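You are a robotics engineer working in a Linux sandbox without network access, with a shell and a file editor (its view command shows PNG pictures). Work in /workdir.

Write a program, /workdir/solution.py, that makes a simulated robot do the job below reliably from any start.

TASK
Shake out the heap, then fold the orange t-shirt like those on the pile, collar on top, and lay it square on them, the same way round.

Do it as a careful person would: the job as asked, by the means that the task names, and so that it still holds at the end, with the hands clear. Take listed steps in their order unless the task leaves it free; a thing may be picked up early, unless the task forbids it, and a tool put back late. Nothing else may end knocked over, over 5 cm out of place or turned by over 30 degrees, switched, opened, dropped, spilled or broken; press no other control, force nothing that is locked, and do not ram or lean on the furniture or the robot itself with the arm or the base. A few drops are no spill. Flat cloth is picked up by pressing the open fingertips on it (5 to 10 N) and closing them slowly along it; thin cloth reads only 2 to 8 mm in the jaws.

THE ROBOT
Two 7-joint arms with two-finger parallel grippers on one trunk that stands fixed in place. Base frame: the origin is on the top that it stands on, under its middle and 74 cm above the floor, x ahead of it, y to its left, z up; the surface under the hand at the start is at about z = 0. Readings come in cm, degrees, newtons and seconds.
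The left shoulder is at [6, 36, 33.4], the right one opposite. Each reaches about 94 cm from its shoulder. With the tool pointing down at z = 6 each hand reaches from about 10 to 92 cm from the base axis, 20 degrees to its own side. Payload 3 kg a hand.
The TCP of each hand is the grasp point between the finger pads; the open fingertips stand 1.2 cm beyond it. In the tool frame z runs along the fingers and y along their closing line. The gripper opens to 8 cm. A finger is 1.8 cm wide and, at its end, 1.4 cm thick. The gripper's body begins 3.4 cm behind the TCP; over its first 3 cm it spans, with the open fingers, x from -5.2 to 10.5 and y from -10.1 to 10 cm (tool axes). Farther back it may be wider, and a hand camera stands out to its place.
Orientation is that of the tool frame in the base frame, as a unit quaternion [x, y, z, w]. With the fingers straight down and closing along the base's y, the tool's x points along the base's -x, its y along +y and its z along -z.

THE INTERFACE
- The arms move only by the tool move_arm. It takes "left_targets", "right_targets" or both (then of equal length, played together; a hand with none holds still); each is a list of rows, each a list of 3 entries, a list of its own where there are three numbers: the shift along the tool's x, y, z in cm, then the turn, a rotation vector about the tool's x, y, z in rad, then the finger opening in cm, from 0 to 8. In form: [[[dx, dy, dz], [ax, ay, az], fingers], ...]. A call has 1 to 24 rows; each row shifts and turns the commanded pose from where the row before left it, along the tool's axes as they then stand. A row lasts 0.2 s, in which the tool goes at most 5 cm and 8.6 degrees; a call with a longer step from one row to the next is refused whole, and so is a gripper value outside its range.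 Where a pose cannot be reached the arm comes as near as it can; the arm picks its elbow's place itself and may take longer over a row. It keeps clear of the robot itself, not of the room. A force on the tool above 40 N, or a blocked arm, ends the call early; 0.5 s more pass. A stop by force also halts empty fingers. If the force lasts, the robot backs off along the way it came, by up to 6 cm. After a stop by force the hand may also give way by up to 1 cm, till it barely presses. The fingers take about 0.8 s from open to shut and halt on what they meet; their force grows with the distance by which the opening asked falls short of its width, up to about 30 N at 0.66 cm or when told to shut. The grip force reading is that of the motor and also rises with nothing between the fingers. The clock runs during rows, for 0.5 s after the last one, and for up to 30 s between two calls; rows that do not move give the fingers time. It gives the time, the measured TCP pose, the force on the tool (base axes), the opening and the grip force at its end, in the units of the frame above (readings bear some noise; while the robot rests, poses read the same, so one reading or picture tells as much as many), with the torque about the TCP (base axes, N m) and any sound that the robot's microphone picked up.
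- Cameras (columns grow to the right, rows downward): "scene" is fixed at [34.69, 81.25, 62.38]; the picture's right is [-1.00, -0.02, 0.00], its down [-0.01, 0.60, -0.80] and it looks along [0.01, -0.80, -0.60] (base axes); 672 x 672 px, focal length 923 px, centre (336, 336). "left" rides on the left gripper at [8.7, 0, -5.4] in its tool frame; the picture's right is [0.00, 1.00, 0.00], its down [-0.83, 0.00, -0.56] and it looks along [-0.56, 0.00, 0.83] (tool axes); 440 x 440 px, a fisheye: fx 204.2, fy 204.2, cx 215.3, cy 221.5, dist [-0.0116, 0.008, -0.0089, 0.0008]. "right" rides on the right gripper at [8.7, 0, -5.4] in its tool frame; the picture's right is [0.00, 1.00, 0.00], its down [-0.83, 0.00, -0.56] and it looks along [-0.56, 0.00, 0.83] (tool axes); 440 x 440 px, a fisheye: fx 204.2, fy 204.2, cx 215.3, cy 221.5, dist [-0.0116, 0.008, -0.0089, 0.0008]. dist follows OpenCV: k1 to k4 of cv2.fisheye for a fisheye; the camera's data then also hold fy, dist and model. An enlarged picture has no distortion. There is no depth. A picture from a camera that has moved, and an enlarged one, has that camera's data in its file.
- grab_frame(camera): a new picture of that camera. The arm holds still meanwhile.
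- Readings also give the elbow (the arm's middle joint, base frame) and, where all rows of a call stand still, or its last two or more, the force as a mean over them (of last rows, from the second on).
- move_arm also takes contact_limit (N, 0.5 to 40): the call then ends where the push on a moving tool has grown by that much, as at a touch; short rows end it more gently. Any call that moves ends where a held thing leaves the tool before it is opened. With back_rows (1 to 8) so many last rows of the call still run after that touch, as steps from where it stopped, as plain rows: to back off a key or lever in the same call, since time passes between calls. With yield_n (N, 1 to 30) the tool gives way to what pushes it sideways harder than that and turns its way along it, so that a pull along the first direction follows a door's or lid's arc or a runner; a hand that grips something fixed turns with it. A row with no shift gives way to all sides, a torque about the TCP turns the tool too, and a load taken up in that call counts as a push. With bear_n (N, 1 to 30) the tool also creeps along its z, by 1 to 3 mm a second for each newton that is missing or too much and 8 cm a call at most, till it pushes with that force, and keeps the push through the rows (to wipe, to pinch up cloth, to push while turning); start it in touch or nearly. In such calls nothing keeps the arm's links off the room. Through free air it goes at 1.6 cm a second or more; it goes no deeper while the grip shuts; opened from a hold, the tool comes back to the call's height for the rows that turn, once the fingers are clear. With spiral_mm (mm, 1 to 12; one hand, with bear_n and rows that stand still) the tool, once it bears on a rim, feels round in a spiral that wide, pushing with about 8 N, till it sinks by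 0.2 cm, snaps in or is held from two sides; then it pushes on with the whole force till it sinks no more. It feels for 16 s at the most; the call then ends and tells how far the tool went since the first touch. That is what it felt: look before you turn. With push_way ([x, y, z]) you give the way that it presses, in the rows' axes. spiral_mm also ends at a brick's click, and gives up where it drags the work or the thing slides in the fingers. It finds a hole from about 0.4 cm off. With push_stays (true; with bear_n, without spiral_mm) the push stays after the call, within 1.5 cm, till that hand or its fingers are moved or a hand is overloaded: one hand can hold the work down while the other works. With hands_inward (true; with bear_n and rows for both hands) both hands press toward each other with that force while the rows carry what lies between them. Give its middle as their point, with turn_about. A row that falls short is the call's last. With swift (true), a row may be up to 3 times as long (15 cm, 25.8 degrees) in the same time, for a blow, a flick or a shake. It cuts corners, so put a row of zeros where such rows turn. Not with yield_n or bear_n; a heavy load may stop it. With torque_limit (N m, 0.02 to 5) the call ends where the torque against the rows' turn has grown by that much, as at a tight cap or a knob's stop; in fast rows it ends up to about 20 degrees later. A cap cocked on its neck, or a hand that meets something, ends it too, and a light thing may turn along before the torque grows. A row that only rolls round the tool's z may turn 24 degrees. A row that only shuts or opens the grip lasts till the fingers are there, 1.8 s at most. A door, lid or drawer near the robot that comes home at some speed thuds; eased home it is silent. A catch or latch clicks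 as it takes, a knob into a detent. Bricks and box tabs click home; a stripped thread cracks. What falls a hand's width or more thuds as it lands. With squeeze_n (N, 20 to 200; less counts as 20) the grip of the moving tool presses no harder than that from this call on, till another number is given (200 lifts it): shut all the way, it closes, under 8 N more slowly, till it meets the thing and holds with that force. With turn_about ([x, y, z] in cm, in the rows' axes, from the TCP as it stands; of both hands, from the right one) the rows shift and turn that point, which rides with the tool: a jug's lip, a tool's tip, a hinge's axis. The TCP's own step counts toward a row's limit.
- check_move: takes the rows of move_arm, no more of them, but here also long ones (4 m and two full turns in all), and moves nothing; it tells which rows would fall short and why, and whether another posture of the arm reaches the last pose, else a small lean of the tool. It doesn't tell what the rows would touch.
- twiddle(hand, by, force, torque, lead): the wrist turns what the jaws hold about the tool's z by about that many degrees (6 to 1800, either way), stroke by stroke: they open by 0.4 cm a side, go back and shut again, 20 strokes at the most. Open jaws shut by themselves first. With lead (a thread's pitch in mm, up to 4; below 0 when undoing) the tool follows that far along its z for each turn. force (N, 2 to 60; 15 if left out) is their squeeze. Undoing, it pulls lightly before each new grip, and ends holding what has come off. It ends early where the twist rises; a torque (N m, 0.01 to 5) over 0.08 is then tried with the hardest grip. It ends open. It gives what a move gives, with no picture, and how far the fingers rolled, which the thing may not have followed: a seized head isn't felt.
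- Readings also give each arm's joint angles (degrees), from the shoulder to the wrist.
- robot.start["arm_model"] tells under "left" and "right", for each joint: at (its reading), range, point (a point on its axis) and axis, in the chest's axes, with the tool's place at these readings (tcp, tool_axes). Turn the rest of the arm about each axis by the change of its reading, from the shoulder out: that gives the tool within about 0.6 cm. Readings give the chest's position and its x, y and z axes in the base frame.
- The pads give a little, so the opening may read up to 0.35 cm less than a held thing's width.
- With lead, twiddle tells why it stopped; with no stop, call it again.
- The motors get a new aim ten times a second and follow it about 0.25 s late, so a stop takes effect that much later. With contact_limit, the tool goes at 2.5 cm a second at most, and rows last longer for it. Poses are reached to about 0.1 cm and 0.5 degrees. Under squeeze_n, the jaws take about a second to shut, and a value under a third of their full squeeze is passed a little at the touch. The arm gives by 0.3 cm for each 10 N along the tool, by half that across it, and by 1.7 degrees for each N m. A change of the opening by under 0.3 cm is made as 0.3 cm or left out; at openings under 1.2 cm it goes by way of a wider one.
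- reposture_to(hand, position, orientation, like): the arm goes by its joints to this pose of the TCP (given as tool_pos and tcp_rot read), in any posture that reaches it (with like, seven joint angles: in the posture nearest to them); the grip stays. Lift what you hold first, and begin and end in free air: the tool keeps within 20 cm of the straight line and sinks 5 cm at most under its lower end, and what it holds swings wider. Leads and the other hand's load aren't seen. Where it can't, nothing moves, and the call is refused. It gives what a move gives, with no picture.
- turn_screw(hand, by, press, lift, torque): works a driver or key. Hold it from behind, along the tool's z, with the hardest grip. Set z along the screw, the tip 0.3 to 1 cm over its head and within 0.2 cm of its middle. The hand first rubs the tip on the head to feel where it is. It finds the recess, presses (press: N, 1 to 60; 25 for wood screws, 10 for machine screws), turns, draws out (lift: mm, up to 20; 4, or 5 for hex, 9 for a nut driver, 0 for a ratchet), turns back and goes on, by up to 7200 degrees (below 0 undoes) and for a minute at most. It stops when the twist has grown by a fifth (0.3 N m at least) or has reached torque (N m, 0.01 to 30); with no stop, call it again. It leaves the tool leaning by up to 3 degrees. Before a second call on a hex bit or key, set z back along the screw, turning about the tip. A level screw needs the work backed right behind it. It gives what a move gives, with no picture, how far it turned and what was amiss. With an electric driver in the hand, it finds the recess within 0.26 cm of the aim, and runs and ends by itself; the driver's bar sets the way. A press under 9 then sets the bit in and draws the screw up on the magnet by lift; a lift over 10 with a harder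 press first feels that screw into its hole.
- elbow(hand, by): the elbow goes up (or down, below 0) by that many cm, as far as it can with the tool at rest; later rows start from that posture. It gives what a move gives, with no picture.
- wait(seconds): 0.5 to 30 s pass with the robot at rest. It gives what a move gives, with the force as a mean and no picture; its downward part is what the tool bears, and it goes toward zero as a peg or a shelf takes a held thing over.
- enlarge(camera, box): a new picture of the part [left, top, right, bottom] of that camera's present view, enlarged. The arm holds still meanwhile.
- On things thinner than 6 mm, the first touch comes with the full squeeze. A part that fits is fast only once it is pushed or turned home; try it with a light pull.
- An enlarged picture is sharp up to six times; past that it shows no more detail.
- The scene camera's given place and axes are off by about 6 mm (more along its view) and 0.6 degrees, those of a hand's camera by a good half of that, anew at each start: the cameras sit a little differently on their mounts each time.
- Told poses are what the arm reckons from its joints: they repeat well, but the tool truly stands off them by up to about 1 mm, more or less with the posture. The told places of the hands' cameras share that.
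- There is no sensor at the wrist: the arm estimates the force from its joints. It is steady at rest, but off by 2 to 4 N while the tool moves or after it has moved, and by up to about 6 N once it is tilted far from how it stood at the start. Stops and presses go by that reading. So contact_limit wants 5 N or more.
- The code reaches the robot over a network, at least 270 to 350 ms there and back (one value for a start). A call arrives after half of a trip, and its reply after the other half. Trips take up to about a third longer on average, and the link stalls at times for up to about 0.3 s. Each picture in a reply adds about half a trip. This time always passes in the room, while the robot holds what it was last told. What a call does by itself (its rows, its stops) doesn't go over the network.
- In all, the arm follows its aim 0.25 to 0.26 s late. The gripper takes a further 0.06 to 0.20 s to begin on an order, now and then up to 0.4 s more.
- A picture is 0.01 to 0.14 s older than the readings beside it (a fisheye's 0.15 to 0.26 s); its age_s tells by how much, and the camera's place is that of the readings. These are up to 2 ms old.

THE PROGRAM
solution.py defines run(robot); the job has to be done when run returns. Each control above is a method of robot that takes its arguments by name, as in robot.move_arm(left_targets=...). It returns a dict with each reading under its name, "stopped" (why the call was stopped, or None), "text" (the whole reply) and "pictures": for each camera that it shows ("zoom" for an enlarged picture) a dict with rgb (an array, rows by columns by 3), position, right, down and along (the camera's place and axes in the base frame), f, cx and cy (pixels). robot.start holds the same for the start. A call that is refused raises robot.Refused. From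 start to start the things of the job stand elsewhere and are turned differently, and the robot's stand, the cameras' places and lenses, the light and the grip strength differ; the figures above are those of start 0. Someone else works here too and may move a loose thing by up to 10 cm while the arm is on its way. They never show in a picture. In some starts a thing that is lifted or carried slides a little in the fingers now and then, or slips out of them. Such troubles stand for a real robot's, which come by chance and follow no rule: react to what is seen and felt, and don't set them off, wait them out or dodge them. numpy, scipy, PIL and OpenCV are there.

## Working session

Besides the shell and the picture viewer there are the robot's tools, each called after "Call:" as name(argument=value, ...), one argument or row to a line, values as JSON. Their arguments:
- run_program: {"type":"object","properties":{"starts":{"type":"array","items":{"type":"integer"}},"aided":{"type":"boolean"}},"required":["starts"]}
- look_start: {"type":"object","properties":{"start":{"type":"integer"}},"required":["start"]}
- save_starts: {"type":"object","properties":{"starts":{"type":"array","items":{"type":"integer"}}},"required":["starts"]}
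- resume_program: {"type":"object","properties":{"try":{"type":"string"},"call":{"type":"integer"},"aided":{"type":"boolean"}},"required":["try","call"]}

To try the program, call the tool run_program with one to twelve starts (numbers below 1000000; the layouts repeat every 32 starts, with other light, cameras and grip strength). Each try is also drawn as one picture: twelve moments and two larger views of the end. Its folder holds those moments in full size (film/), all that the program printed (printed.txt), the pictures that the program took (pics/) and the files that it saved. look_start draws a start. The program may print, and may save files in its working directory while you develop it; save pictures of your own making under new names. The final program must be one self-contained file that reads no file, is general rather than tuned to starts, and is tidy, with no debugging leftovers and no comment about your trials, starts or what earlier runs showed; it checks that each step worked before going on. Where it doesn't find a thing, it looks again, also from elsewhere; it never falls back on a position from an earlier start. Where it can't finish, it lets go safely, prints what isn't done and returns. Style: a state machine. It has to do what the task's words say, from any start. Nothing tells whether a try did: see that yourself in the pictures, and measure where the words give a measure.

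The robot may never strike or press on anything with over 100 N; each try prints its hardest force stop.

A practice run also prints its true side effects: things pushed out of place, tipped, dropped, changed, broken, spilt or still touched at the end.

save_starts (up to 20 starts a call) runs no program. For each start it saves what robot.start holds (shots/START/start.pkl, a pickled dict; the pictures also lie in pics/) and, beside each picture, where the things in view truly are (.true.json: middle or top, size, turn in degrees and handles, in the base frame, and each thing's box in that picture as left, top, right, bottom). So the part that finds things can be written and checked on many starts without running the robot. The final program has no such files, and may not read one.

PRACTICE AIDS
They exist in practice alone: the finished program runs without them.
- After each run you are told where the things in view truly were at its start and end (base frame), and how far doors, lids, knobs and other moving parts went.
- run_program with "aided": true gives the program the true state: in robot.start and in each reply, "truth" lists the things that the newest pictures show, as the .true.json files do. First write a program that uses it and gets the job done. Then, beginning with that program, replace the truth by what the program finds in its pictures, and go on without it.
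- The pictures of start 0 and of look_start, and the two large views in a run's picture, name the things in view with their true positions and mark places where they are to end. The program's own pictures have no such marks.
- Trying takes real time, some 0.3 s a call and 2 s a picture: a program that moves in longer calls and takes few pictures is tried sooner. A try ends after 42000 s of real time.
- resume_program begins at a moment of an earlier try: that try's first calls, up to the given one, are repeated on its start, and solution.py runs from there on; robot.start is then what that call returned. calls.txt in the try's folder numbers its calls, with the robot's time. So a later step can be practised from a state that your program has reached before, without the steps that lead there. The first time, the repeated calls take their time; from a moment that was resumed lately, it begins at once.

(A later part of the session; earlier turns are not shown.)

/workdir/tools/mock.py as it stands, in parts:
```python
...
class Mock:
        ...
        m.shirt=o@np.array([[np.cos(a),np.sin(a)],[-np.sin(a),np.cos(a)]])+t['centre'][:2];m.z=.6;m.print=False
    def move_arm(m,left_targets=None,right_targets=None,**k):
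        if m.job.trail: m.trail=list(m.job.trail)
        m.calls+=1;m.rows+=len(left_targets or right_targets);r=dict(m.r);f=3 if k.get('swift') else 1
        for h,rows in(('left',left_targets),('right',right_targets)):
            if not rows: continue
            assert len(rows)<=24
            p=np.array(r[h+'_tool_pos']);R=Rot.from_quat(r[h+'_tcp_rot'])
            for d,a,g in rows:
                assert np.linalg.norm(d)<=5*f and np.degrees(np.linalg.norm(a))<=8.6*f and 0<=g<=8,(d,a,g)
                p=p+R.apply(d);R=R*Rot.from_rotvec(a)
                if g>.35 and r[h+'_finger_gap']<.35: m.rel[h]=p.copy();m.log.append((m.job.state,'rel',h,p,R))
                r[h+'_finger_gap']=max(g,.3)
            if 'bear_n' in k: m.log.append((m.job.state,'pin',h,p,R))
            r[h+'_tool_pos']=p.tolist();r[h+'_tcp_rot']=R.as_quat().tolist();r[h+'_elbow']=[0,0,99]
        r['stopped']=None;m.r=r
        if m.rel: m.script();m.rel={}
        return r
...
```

View /workdir/viz/a.png

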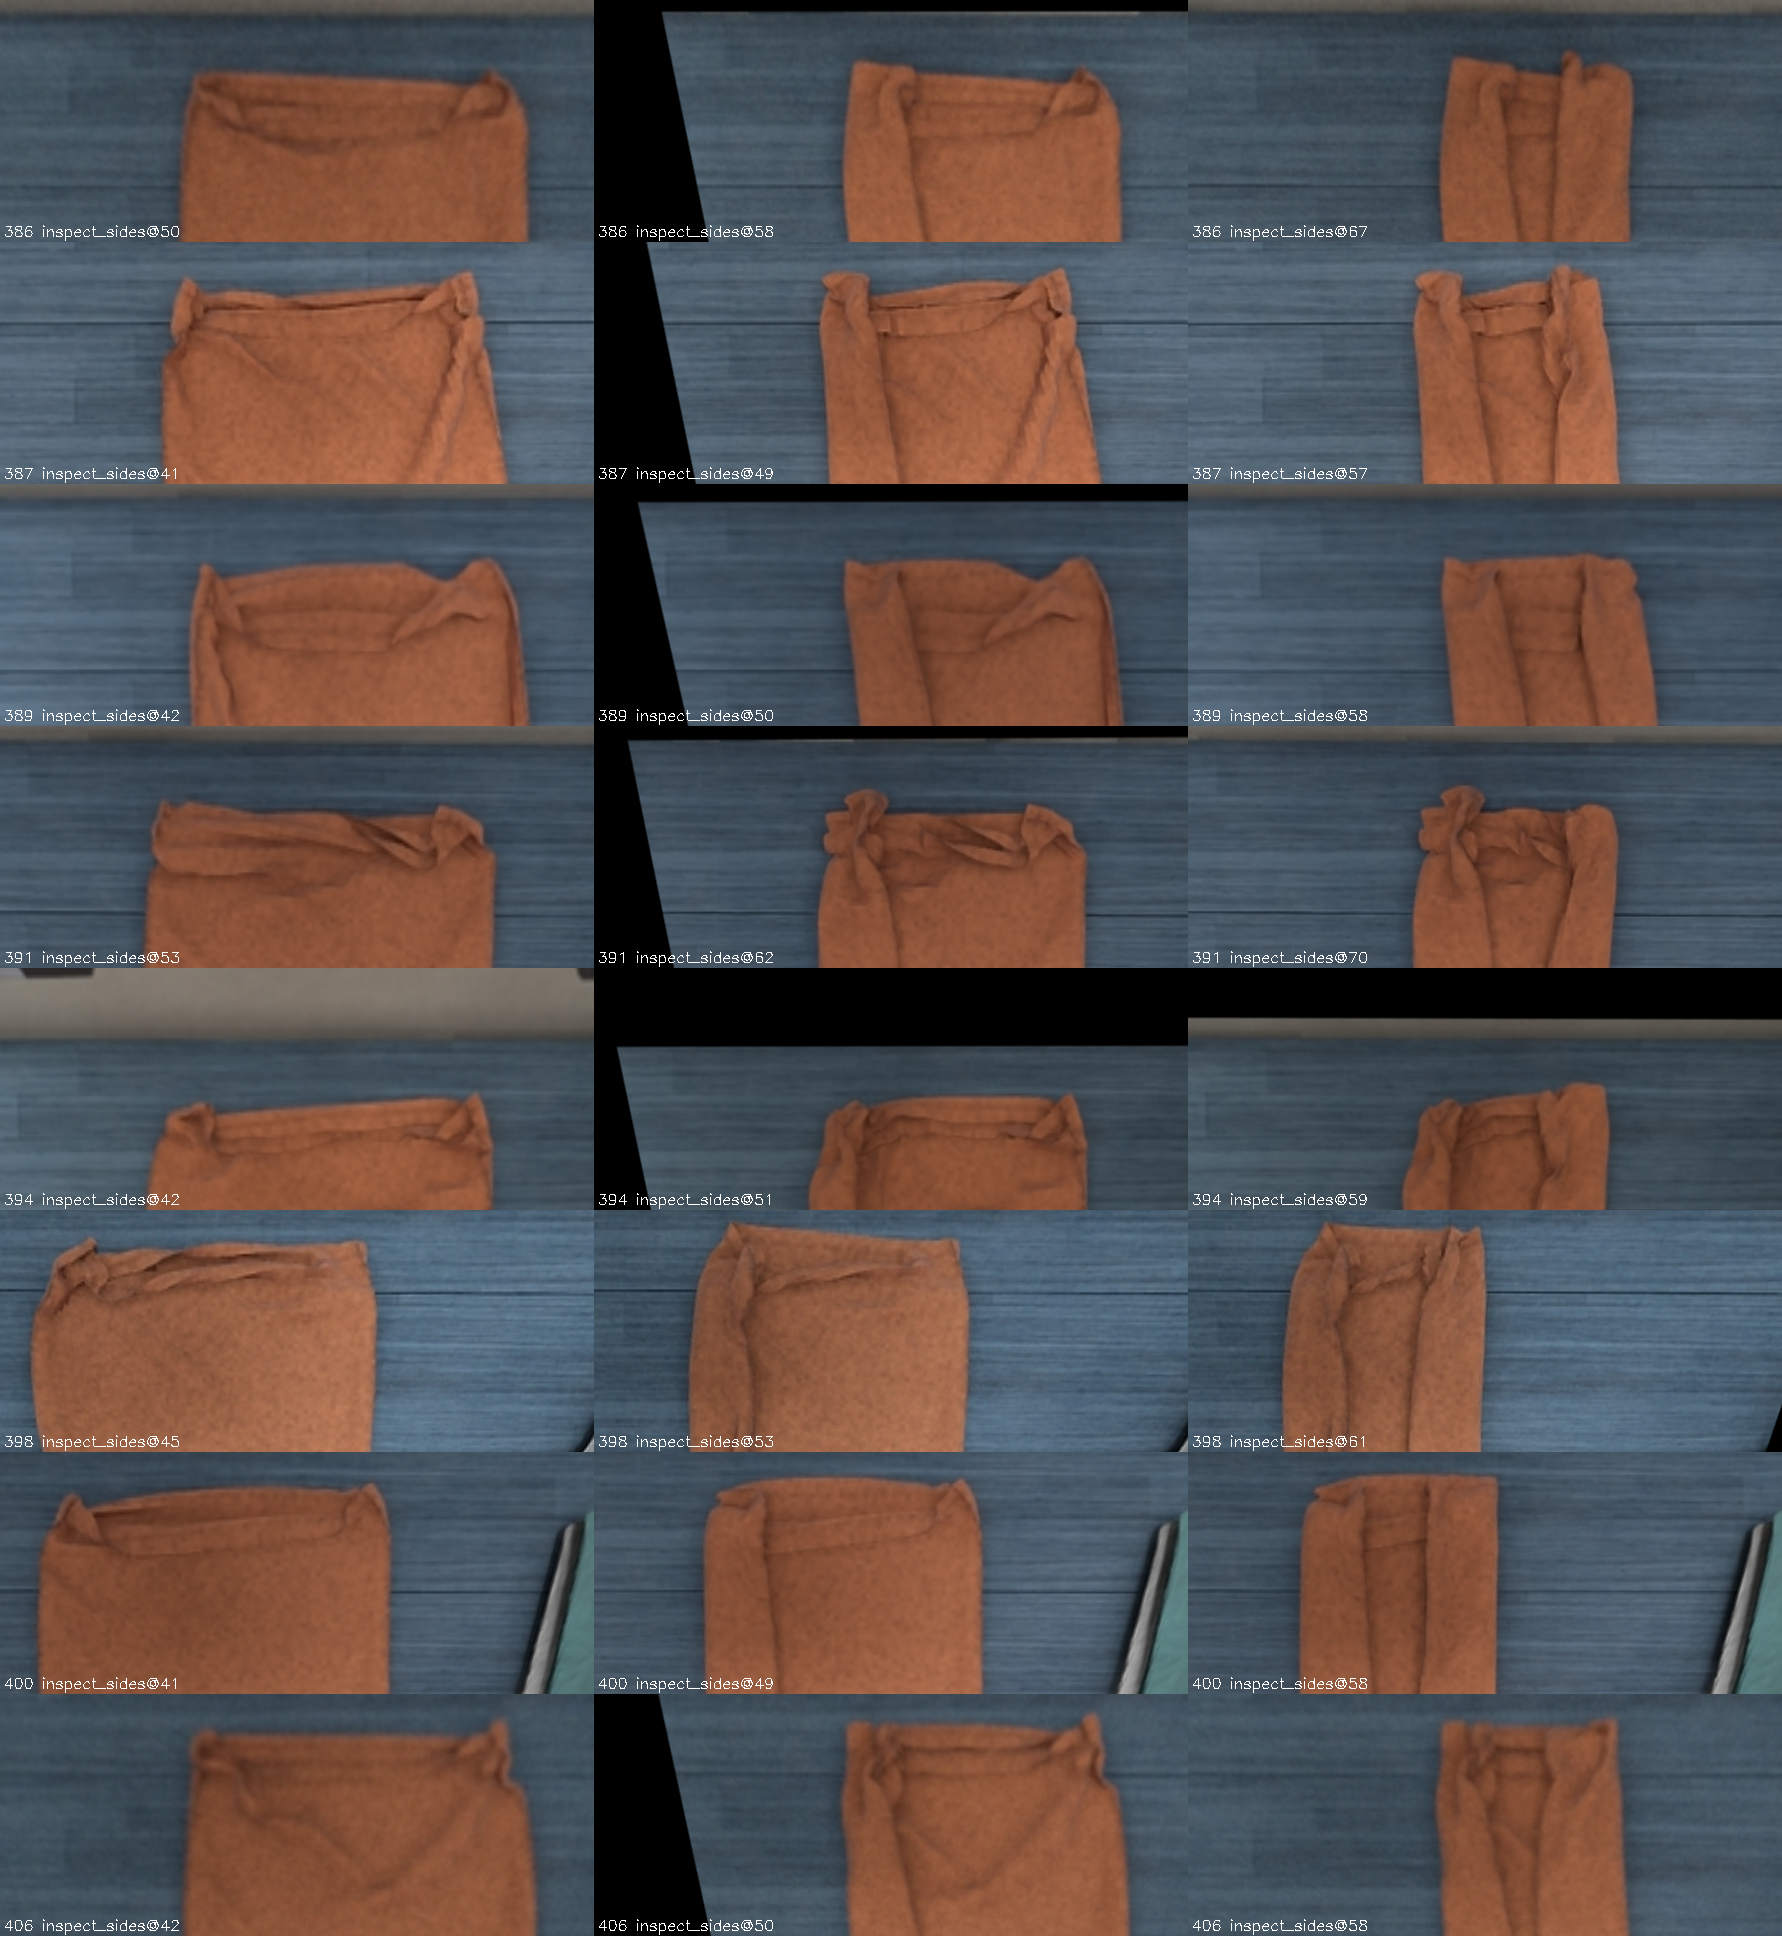

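```bash
cd /workdir && for s in 393 395 413; do echo $s; grep turn_over runs/026_start$s/log.txt | sed 's/move_arm//; s/F([^)]*)//g' | cut -c1-200 | sed -n 2,10p; done; ls runs/026_start413/film; cat runs/026_start393/log.txt | sed -n '/^53 /,$p' | sed 's/move_arm//; s/F([^)]*)//g' | cut -c1-290
```

```text
393
42 turn_over  t=122.8 n=16 L(19.4,15.6,13.0) g3.5  J(105,-17,-53,164,-17,57) R(18.8,-14.9,13.0) g3.49  J(44,-12,9,165,15,55)  
43 turn_over  t=125.0 n=6 L(20.3,15.8,2.5) g3.5  J(101,17,-44,164,62,37) R(19.8,-14.9,2.5) g3.49  J(40,11,13,166,43,25)  
44 turn_over  t=128.4 n=13 L(19.8,14.1,2.0) g0.22  J(101,19,-41,162,65,37) R(19.1,-13.2,2.0) g0.28  J(41,14,15,164,46,24)  
45 turn_over  t=133.3 n=19 L(27.1,13.8,52.8) g0.19  J(70,-45,-14,128,-10,96) R(27.2,-13.8,52.8) g0.25  J(26,-45,12,128,9,96)  
46 turn_over  t=135.7 n=8 L(27.0,13.9,52.8) g0.19  J(70,-46,-14,128,-10,96) R(27.0,-14.0,52.8) g0.25  J(26,-45,12,128,9,96)  
47 turn_over  t=137.2 n=3 L(27.0,13.9,48.8) g0.19  J(69,-47,-14,135,-10,91) R(27.0,-13.9,48.8) g0.25  J(27,-47,13,136,9,91)  
48 turn_over  t=141.0 n=11 L(49.1,13.9,2.7) g0.19  J(56,29,-25,138,-22,16) R(49.0,-13.8,2.7) g0.25  J(20,27,7,134,-54,26)  
49 turn_over  t=143.8 n=8 L(48.5,13.2,11.5) g3.02  J(59,14,-28,140,-25,29) R(48.5,-13.3,11.5) g2.95  J(17,13,13,139,-40,34)  
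395
52 turn_over  t=141.4 n=16 L(20.8,12.7,13.0) g3.54  J(100,-14,-44,163,-15,51) R(21.9,-16.7,13.0) g3.5  J(45,-11,5,164,4,55)  
53 turn_over  t=143.5 n=6 L(21.4,12.7,2.5) g3.54  J(98,16,-37,161,62,31) R(22.8,-16.7,2.8) g3.5  J(44,10,4,166,28,23)  
54 turn_over  t=146.9 n=13 L(21.1,11.0,1.9) g0.2  J(97,19,-34,159,64,32) R(22.1,-15.2,1.8) g0.31  J(44,13,7,164,31,22)  
55 turn_over  t=151.7 n=19 L(26.9,13.4,52.8) g0.2  J(70,-45,-14,128,-10,96) R(26.7,-13.5,52.9) g0.31  J(30,-45,11,128,7,96)  
56 turn_over  t=154.1 n=8 L(27.1,13.5,52.8) g0.2  J(70,-45,-14,128,-10,96) R(27.0,-13.4,52.8) g0.31  J(31,-44,10,128,7,95)  
57 turn_over  t=155.5 n=3 L(27.0,13.5,48.8) g0.2  J(69,-47,-14,135,-10,91) R(27.0,-13.4,48.8) g0.31  J(31,-46,10,135,8,90)  
58 turn_over  t=159.4 n=11 L(45.6,13.2,2.8) g0.24  J(64,28,-30,141,-55,17) R(45.7,-13.4,2.8) g0.31  J(5,26,22,139,-89,26)  
59 turn_over  t=161.8 n=8 L(44.6,12.5,11.3) g3.03  J(64,11,-28,145,-50,31) R(44.7,-13.1,11.5) g3.03  J(2,9,28,148,-65,25)  
413
43 turn_over  t=116.4 n=16 L(17.3,13.5,13.0) g3.48  J(60,-11,5,164,-1,54) R(18.0,-16.3,12.9) g3.51  J(54,-11,-0,165,9,58)  
44 turn_over  t=118.7 n=7 L(18.2,13.5,2.5) g3.48  J(53,11,5,165,50,26) R(19.0,-16.2,2.8) g3.51  J(53,10,1,167,39,28)  
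45 turn_over  t=122.1 n=13 L(17.7,11.9,1.8) g0.33  J(54,14,7,163,53,25) R(18.3,-14.7,1.8) g0.33  J(54,13,4,165,42,26)  
46 turn_over  t=126.8 n=19 L(26.9,13.5,52.9) g0.33  J(36,-44,7,128,5,95) R(26.9,-13.4,52.9) g0.3  J(37,-43,6,128,4,95)  
47 turn_over  t=129.3 n=8 L(27.1,13.6,52.7) g0.33  J(36,-44,6,128,4,95) R(27.1,-13.6,52.9) g0.3  J(37,-43,6,128,4,95)  
48 turn_over  t=130.8 n=3 L(27.0,13.6,48.9) g0.33  J(36,-46,7,135,5,90) R(27.0,-13.6,48.8) g0.3  J(38,-45,6,136,4,90)  
49 turn_over  t=134.6 n=11 L(45.9,13.3,2.5) g0.33  J(21,26,12,137,-76,34) R(46.2,-13.2,2.7) g0.24  J(24,25,6,138,-79,25)  
50 turn_over  t=137.0 n=8 L(44.7,12.8,11.0) g3.03  J(19,10,16,144,-60,36) R(44.9,-12.9,11.1) g3.03  J(22,9,11,146,-60,29)  
55 turn_over  t=152.8 n=16 L(39.1,9.5,25.5) g5.61  J(48,-19,-8,154,-19,37) R(40.2,-17.0,25.6) g5.61  J(14,-22,15,153,8,48)  
00_0s.png
01_15s.png
02_36s.png
03_49s.png
04_60s.png
05_79s.png
06_93s.png
07_119s.png
08_135s.png
09_153s.png
10_182s.png
11_196s.png
53 fold_side  t=152.3 n=16 L(50.0,10.4,13.0) g3.5  J(62,14,-30,139,-25,24) R(26.6,17.1,12.9) g3.5  J(-48,-38,123,128,14,26)  
54 fold_side elbow t=154.2 n=0 L(50.0,10.4,13.0) g3.5  J(62,14,-30,139,-25,24) R(26.7,17.1,13.0) g3.5  J(-75,-24,147,127,-24,28)  
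55 fold_side  t=156.2 n=6 L(49.5,10.3,2.5) g3.5  J(49,30,-18,140,-19,-2) R(26.1,17.1,2.5) g3.5  J(-77,-39,150,125,-4,16)  
56 fold_side  t=159.7 n=13 L(49.8,8.7,1.7) g0.36  J(50,32,-18,138,-18,-2) R(26.6,15.5,1.7) g0.0  J(-77,-40,150,127,-4,13)  
57 recover  t=160.7 n=1 L(49.8,8.8,2.7) g0.36  J(50,31,-18,138,-18,-0) R(26.6,15.5,2.7) g0.0  J(-76,-38,149,128,-4,14)  
58 recover  t=163.3 n=8 L(49.0,8.8,11.6) g3.02  J(52,14,-20,143,-18,11) R(25.6,15.5,11.5) g3.0  J(-68,-25,141,131,-9,24)  
59 inspect_sides elbow t=164.8 n=0 L(49.0,8.8,11.6) g3.02  J(52,14,-20,143,-18,11) R(25.6,15.6,11.5) g3.0  J(-85,-21,157,130,-26,26)  
60 inspect_sides  t=169.2 n=13 L(38.8,-3.1,38.0) g8.0  J(47,-4,-0,115,8,76) R(36.1,-32.0,38.1) g8.0  J(-108,64,134,143,-33,98)  
61 inspect_sides elbow t=171.1 n=0 L(38.8,-3.1,38.0) g8.0  J(47,-4,-0,115,8,76) R(36.1,-31.9,38.2) g8.0  J(-145,43,157,146,-12,85)  
64 fold_side  t=175.9 n=10 L(36.1,36.0,38.0) g8.0  J(28,-44,-22,146,-13,86) R(36.0,7.0,37.9) g8.0  J(-86,3,139,113,6,75)  
65 fold_side reposture_to t=181.6 n=0 L(36.1,36.0,38.0) g8.0  J(28,-44,-22,146,-13,86) R(36.1,7.0,38.0) g8.0  J(36,-2,16,113,8,76)  
66 fold_side  t=185.5 n=12 L(50.3,10.5,13.0) g3.5  J(49,13,-18,139,-31,25) R(29.5,19.5,13.0) g3.5  J(92,26,-21,120,-48,34)  
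67 fold_side  t=187.6 n=6 L(49.6,10.5,2.7) g3.5  J(57,33,-30,139,-46,-7) R(28.4,19.4,2.6) g3.5  J(94,40,-24,118,-28,20)  
68 fold_side  t=191.0 n=13 L(50.0,8.9,1.8) g0.29  J(57,35,-29,136,-44,-7) R(29.3,17.9,1.7) g0.22  J(93,40,-24,120,-29,18)  
69 fold_side  t=192.9 n=12 L(50.0,6.7,4.5) g0.29  J(54,29,-18,130,-33,23) R(29.2,11.2,9.8) g0.22  J(134,43,-60,135,-37,23)  [('right hand out of reach, approached as far as the arm can', "row 5 (row 5: the arm would meet the robot's body; short by 0.7 cm and 2.0 degrees)")]
70 recover  t=194.8 n=5 L(50.0,8.9,2.7) g0.28  J(56,32,-20,129,-35,26) R(29.2,17.9,2.7) g0.22  J(102,43,-31,115,-11,31)  
71 recover  t=195.8 n=1 L(50.0,8.9,3.7) g0.28  J(56,30,-20,130,-35,26) R(29.2,17.8,3.7) g0.22  J(102,42,-31,116,-12,31)  
72 recover  t=198.8 n=8 L(49.3,7.9,12.4) g2.98  J(57,17,-20,132,-33,37) R(27.9,18.3,12.3) g3.01  J(107,31,-35,118,-15,40)  
73 inspect_sides  t=202.6 n=14 L(38.8,-3.1,38.0) g7.98  J(51,-4,-4,115,7,76) R(35.8,-31.9,38.2) g8.0  J(76,-72,-45,146,-39,100)  
74 inspect_sides reposture_to t=204.7 n=0 L(38.8,-3.1,38.0) g7.98  J(51,-4,-4,115,7,76) R(35.8,-31.8,38.2) g8.0  J(37,-49,-23,149,-16,82)  
77 fold_side elbow t=207.9 n=0 L(38.8,-3.1,38.0) g7.98  J(51,-4,-4,115,7,76) R(35.8,-31.8,38.2) g8.0  J(24,-46,-13,150,-8,80)  
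```

View /workdir/runs/026_start413/film.png

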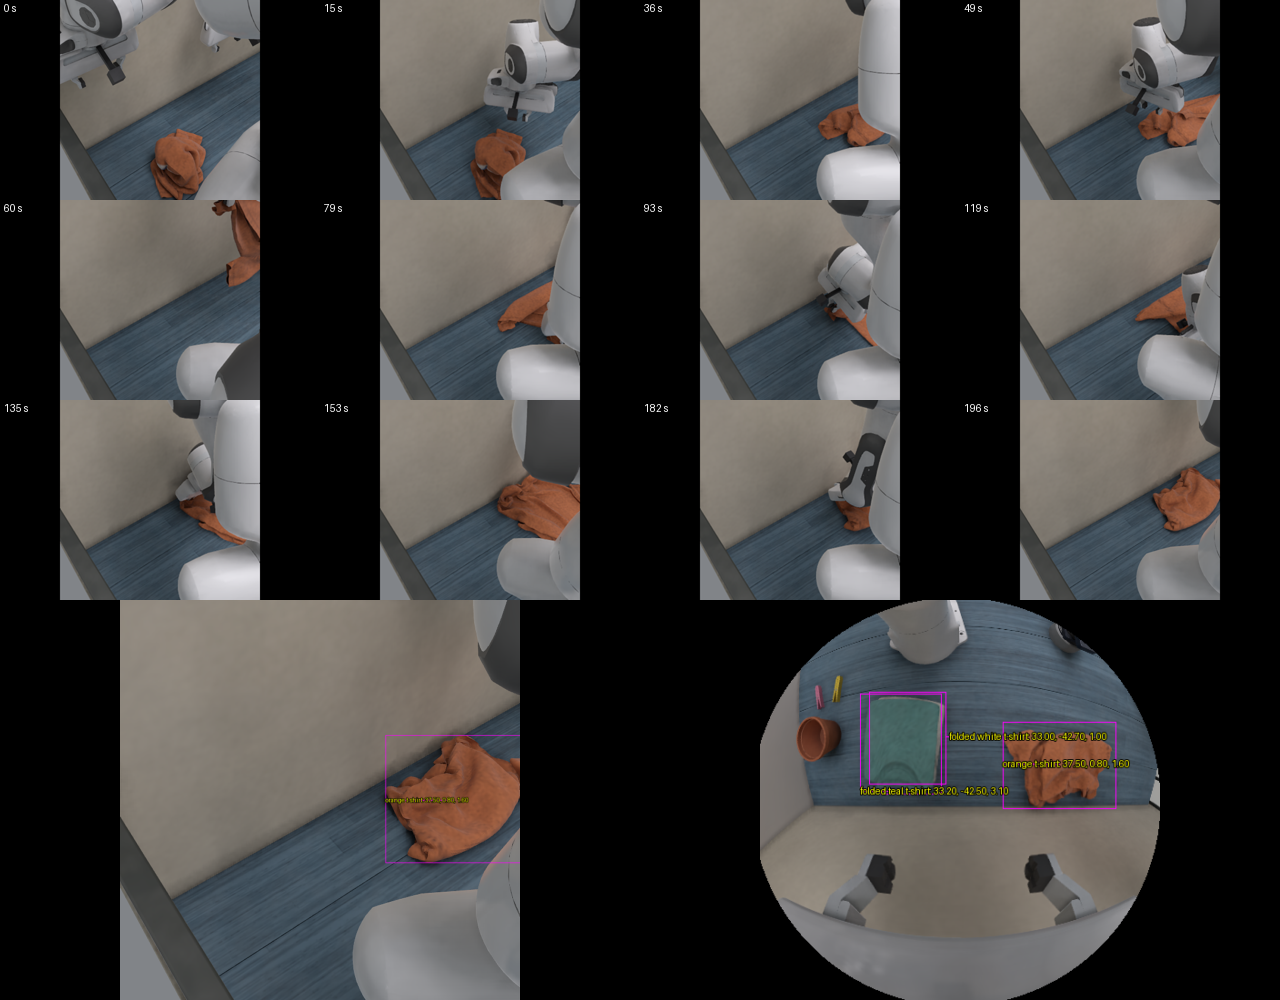

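```bash
cd /workdir && ls -d runs/024*; head -c 2500 runs/024*/printed.txt; echo; python3 - <<'EOF'
import pickle,numpy as np
from scipy.spatial.transform import Rotation as R
np.set_printoptions(precision=1,suppress=True,linewidth=200)
for f in ('026_start394/state76','026_start395/state72','026_start395/state76','026_start393/state69'):
    d=pickle.load(open(f'runs/{f}.pkl','rb'));r=d['readings'];print(f,d['state'])
    for h in('left','right'):
        M=R.from_quat(r[h+'_tcp_rot']).as_matrix()
        print('  ',h,r[h+'_tool_pos'],'cam',M[:,0],'up',-M[:,2],'J',r[h+'_joint angles'],'elbow',r[h+'_elbow'])
print(d['start']['arm_model']['right']['range'])
print(r['text'])
EOF
sed -n '/^63 /,/^85 /p' runs/026_start395/log.txt | sed 's/move_arm//; s/F([^)]*)//g' | cut -c1-260; cat tools/fk.py
```

```text
runs/024_start3
 t 21.6 real 108

026_start394/state76 recover
   left [25.14, -31.61, 8.73] cam [-0.4  0.9 -0.2] up [0.3 0.3 0.9] J [55.7, 42.7, 18.5, 101.0, 21.3, 25.9, -20.2] elbow [19.19, 12.09, 51.31]
   right [30.41, -45.89, 8.64] cam [ 0.4 -0.9 -0.2] up [-0.3 -0.3  0.9] J [-86.6, -21.6, 72.1, 173.6, 89.2, 38.4, -208.2] elbow [13.31, -26.3, 63.7]
026_start395/state72 inspect_sides
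   left [34.32, 0.47, 37.86] cam [-1.   0.   0.3] up [0.3 0.1 0.9] J [52.0, -13.8, -6.9, 126.4, 16.4, 75.4, 38.8] elbow [7.09, 36.31, 66.01]
   right [31.38, -6.14, 25.77] cam [-0.1 -1.  -0.1] up [-0.5 -0.   0.9] J [34.7, -29.6, 20.3, 164.9, -25.8, 26.6, -4.2] elbow [-2.9, -38.7, 64.7]
026_start395/state76 inspect_sides
   left [34.39, 0.49, 37.61] cam [-1.   0.   0.2] up [ 0.2 -0.   1. ] J [51.3, -13.8, -2.7, 126.1, 7.2, 74.6, 45.4] elbow [6.6, 35.89, 66.09]
   right [30.33, -6.56, 26.11] cam [-0.2 -1.  -0. ] up [-0.6  0.1  0.8] J [32.6, -30.2, 28.9, 162.0, -32.7, 38.1, 7.7] elbow [-4.19, -37.8, 64.4]
026_start393/state69 recover
   left [50.04, 6.67, 4.46] cam [-1.   0.1 -0.2] up [-0.3 -0.3  0.9] J [54.2, 29.2, -17.9, 129.7, -32.7, 23.4, 67.9] elbow [21.11, 19.4, 57.09]
   right [29.22, 11.21, 9.76] cam [-0.7 -0.  -0.8] up [-0.8  0.1  0.7] J [133.8, 42.6, -59.5, 134.7, -36.8, 22.6, 118.9] elbow [-5.81, -13.41, 53.81]
[[-164.0, 164.0], [-99.0, 99.0], [-164.0, 164.0], [6.0, 174.0], [-164.0, 164.0], [-33.0, 179.0], [-209.0, 119.0]]
time_s: 192.9
left_tool_pos: [50.04, 6.67, 4.46]
left_tcp_rot: [0.009, 0.983, 0.131, 0.128]
left_contact_force: [0.2, -0.1, 0.1]
left_moment: [-0.06, 0.06, -0.14]
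left_finger_gap: 0.29
left_gripper_force: 44.8
left_joint angles: [54.2, 29.2, -17.9, 129.7, -32.7, 23.4, 67.9]
left_elbow: [21.11, 19.4, 57.09]
right_tool_pos: [29.22, 11.21, 9.76]
right_tcp_rot: [0.011, 0.91, -0.032, 0.414]
right_contact_force: [0.2, 1.5, 0.3]
right_moment: [-0.15, -0.03, -0.15]
right_finger_gap: 0.22
right_gripper_force: 44.8
right_joint angles: [133.8, 42.6, -59.5, 134.7, -36.8, 22.6, 118.9]
right_elbow: [-5.81, -13.41, 53.81]
right hand out of reach, approached as far as the arm can: row 5 (row 5: the arm would meet the robot's body; short by 0.7 cm and 2.0 degrees)
left joints allow a turn about the tool's z of: [300.0, -90.0]
right joints allow a turn about the tool's z of: [0.0, -40.0]
chest position: [0.01, 0.01, 33.41]
chest axes: [[1.0, 0.0, 0.0], [0.0, 1.0, 0.0], [0.0, 0.0, 1.0]]
63 fold_side  t=174.2 n=16 L(44.6,13.9,13.1) g3.5  J(55,5,-25,150,-40,23) R(22.5,19.1,14.0) g3.5  J(-39,-40,116,136,-21,4)  [('right hand out of reach, approached as far as the arm can', "row 16 (row 16: the arm would meet the robot's body; short by 2.2 cm and
64 fold_side elbow t=175.5 n=0 L(44.6,13.9,13.1) g3.5  J(55,5,-25,150,-40,23) R(22.6,19.0,14.0) g3.5  J(-41,-39,116,135,-32,5)  [('right hand out of reach, approached as far as the arm can', 'row 1')]
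65 fold_side  t=177.6 n=6 L(44.0,13.6,2.8) g3.5  J(59,26,-30,147,-46,-1) R(21.6,21.1,2.5) g3.5  J(-75,-41,153,118,7,23)  
66 fold_side  t=181.0 n=13 L(44.4,12.1,2.0) g0.37  J(58,28,-28,145,-44,-1) R(22.0,19.5,1.6) g0.0  J(-75,-41,153,121,7,20)  
67 recover  t=182.0 n=1 L(44.4,12.1,3.0) g0.37  J(57,26,-27,146,-44,1) R(22.1,19.4,2.5) g0.0  J(-74,-40,152,121,7,21)  
68 recover  t=184.8 n=8 L(43.7,11.8,11.8) g2.99  J(54,7,-23,151,-38,15) R(21.3,19.4,11.5) g2.99  J(-68,-28,145,125,1,30)  
69 inspect_sides  t=190.5 n=18 L(34.3,-0.7,37.9) g7.99  J(52,-15,-4,128,10,70) R(36.0,-29.5,37.9) g7.99  J(18,-44,-7,150,1,78)  
72 fold_side  t=197.1 n=24 L(34.3,0.5,37.9) g7.92  J(52,-14,-7,126,16,75) R(31.4,-6.1,25.8) g5.71  J(35,-30,20,165,-26,27) stopped in row 19 (right hand): the force on the tool passed its limit at 49 N (the readings are from after the stop) (hand on the other 
73 inspect_sides  t=201.4 n=17 L(34.4,-0.6,38.0) g7.99  J(52,-12,-2,124,7,75) R(36.0,-29.2,38.6) g7.99  J(20,-44,-8,149,-1,79)  
76 fold_side  t=208.0 n=23 L(34.4,0.5,37.6) g7.99  J(51,-14,-3,126,7,75) R(30.3,-6.6,26.1) g5.61  J(33,-30,29,162,-33,38) stopped in row 18 (left hand): the force on the tool passed its limit at 56 N (the readings are from after the stop) (hand on the other ar
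77 inspect_sides  t=212.4 n=17 L(34.4,-0.5,38.0) g7.99  J(51,-13,-2,125,8,74) R(36.1,-29.1,39.1) g7.99  J(20,-44,-7,148,-2,80)  
80 fold_side  t=217.6 n=14 L(36.1,51.2,38.2) g7.99  J(25,-46,-39,140,-27,89) R(25.1,22.2,13.2) g3.5  J(47,29,26,113,-19,42)  
81 fold_side reposture_to t=219.5 n=0 L(36.1,51.2,38.2) g7.99  J(-6,-35,-16,142,-12,82) R(25.1,22.3,13.2) g3.5  J(47,29,26,113,-19,41)  
82 fold_side  t=221.5 n=5 L(36.0,51.2,38.2) g7.99  J(-6,-35,-16,142,-12,82) R(25.1,22.2,2.3) g3.5  J(52,42,19,110,-25,32)  
83 fold_side  t=225.0 n=13 L(36.0,51.2,38.2) g7.99  J(-6,-35,-16,142,-12,82) R(25.1,20.7,1.5) g0.24  J(52,41,18,113,-26,30)  
84 fold_side  t=227.8 n=10 L(36.0,51.2,38.2) g7.99  J(-6,-35,-16,142,-12,82) R(25.1,-4.0,2.5) g0.24  J(35,20,19,151,-21,23)  
85 fold_side  t=230.5 n=8 L(36.0,51.2,38.2) g7.99  J(-6,-35,-16,142,-12,82) R(25.4,-3.6,11.5) g3.03  J(30,2,29,153,-3,37)  
import numpy as np
from scipy.spatial.transform import Rotation as Ro
def fk(model, q):
    R=np.eye(3); t=np.zeros(3); pts=[]; axs=[]
    for a0,a,p,ax in zip(model['at'],q,model['point'],model['axis']):
        p=np.array(p);ax=np.array(ax)/np.linalg.norm(ax)
        pts.append(R@p+t); axs.append(R@ax)
        Q=Ro.from_rotvec(ax*np.radians(a-a0)).as_matrix()
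        t=R@(p-Q@p)+t; R=R@Q
    return np.array(pts)+[0,0,33.4], np.array(axs), R@np.array(model['tcp'])+t+[0,0,33.4], R@np.array(model['tool_axes']).T
```

```bash
cd /workdir; cat src/a_base.py; wc -l src/*.py
```

```text
"""Shake out the orange t-shirt, fold it, and lay it on the pile of folded shirts.

Lengths are in cm, angles in degrees, places in the robot's base frame.
"""
from contextlib import suppress
from dataclasses import dataclass, field, replace
from functools import reduce
from itertools import permutations, product, takewhile

import cv2
import numpy as np
from scipy import ndimage
from scipy.spatial.distance import cdist
from scipy.spatial.transform import Rotation

HANDS = ("left", "right")
SIDE = {"left": 1, "right": -1}
OTHER = {"left": "right", "right": "left"}

# The shirt lying flat: distances from its middle line, and down from the collar's points.
SHIRT_LENGTH = 43.0
SHIRT_HALF_WIDTH = 15.6
SLEEVE_SPAN = 48.0
CUFF_DOWN, CUFF_ASIDE = 13.5, 22.2
ARMPIT_DOWN = 21.0
SUN_DOWN = 13.3         # the yellow sun of the print on its front

PILE_HEIGHT = 4.2
POT_HEIGHT = 10.0
RAILING_HEIGHT = 33.0


class Trouble(Exception):
    """A step did not work out; the shirt has to be looked at again."""


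def vec(*values):
    return np.array(values, float)


def unit(v):
    return np.asarray(v, float) / (np.linalg.norm(v, axis=-1, keepdims=True) + 1e-9)


def square_to(way, v):
    """The part of v that is at right angles to this unit vector."""
    return v - way * np.sum(v * way, -1, keepdims=True)


def heading(angle):
    return vec(np.cos(np.radians(angle)), np.sin(np.radians(angle)))


def bearing(v):
    return float(np.degrees(np.arctan2(v[1], v[0])))


def left_of(v):
    return vec(-v[1], v[0])


def leftward(v):
    """This direction or its opposite, whichever points to the robot's left."""
    return v if v[1] >= 0 else -v


def wrapped(angle, period=360.0):
    return (angle + period / 2) % period - period / 2


def at(xy, z):
    return vec(xy[0], xy[1], z)

   73 src/a_base.py
  307 src/b_vision.py
  334 src/c_motion.py
  589 src/d_task.py
 1303 total
```

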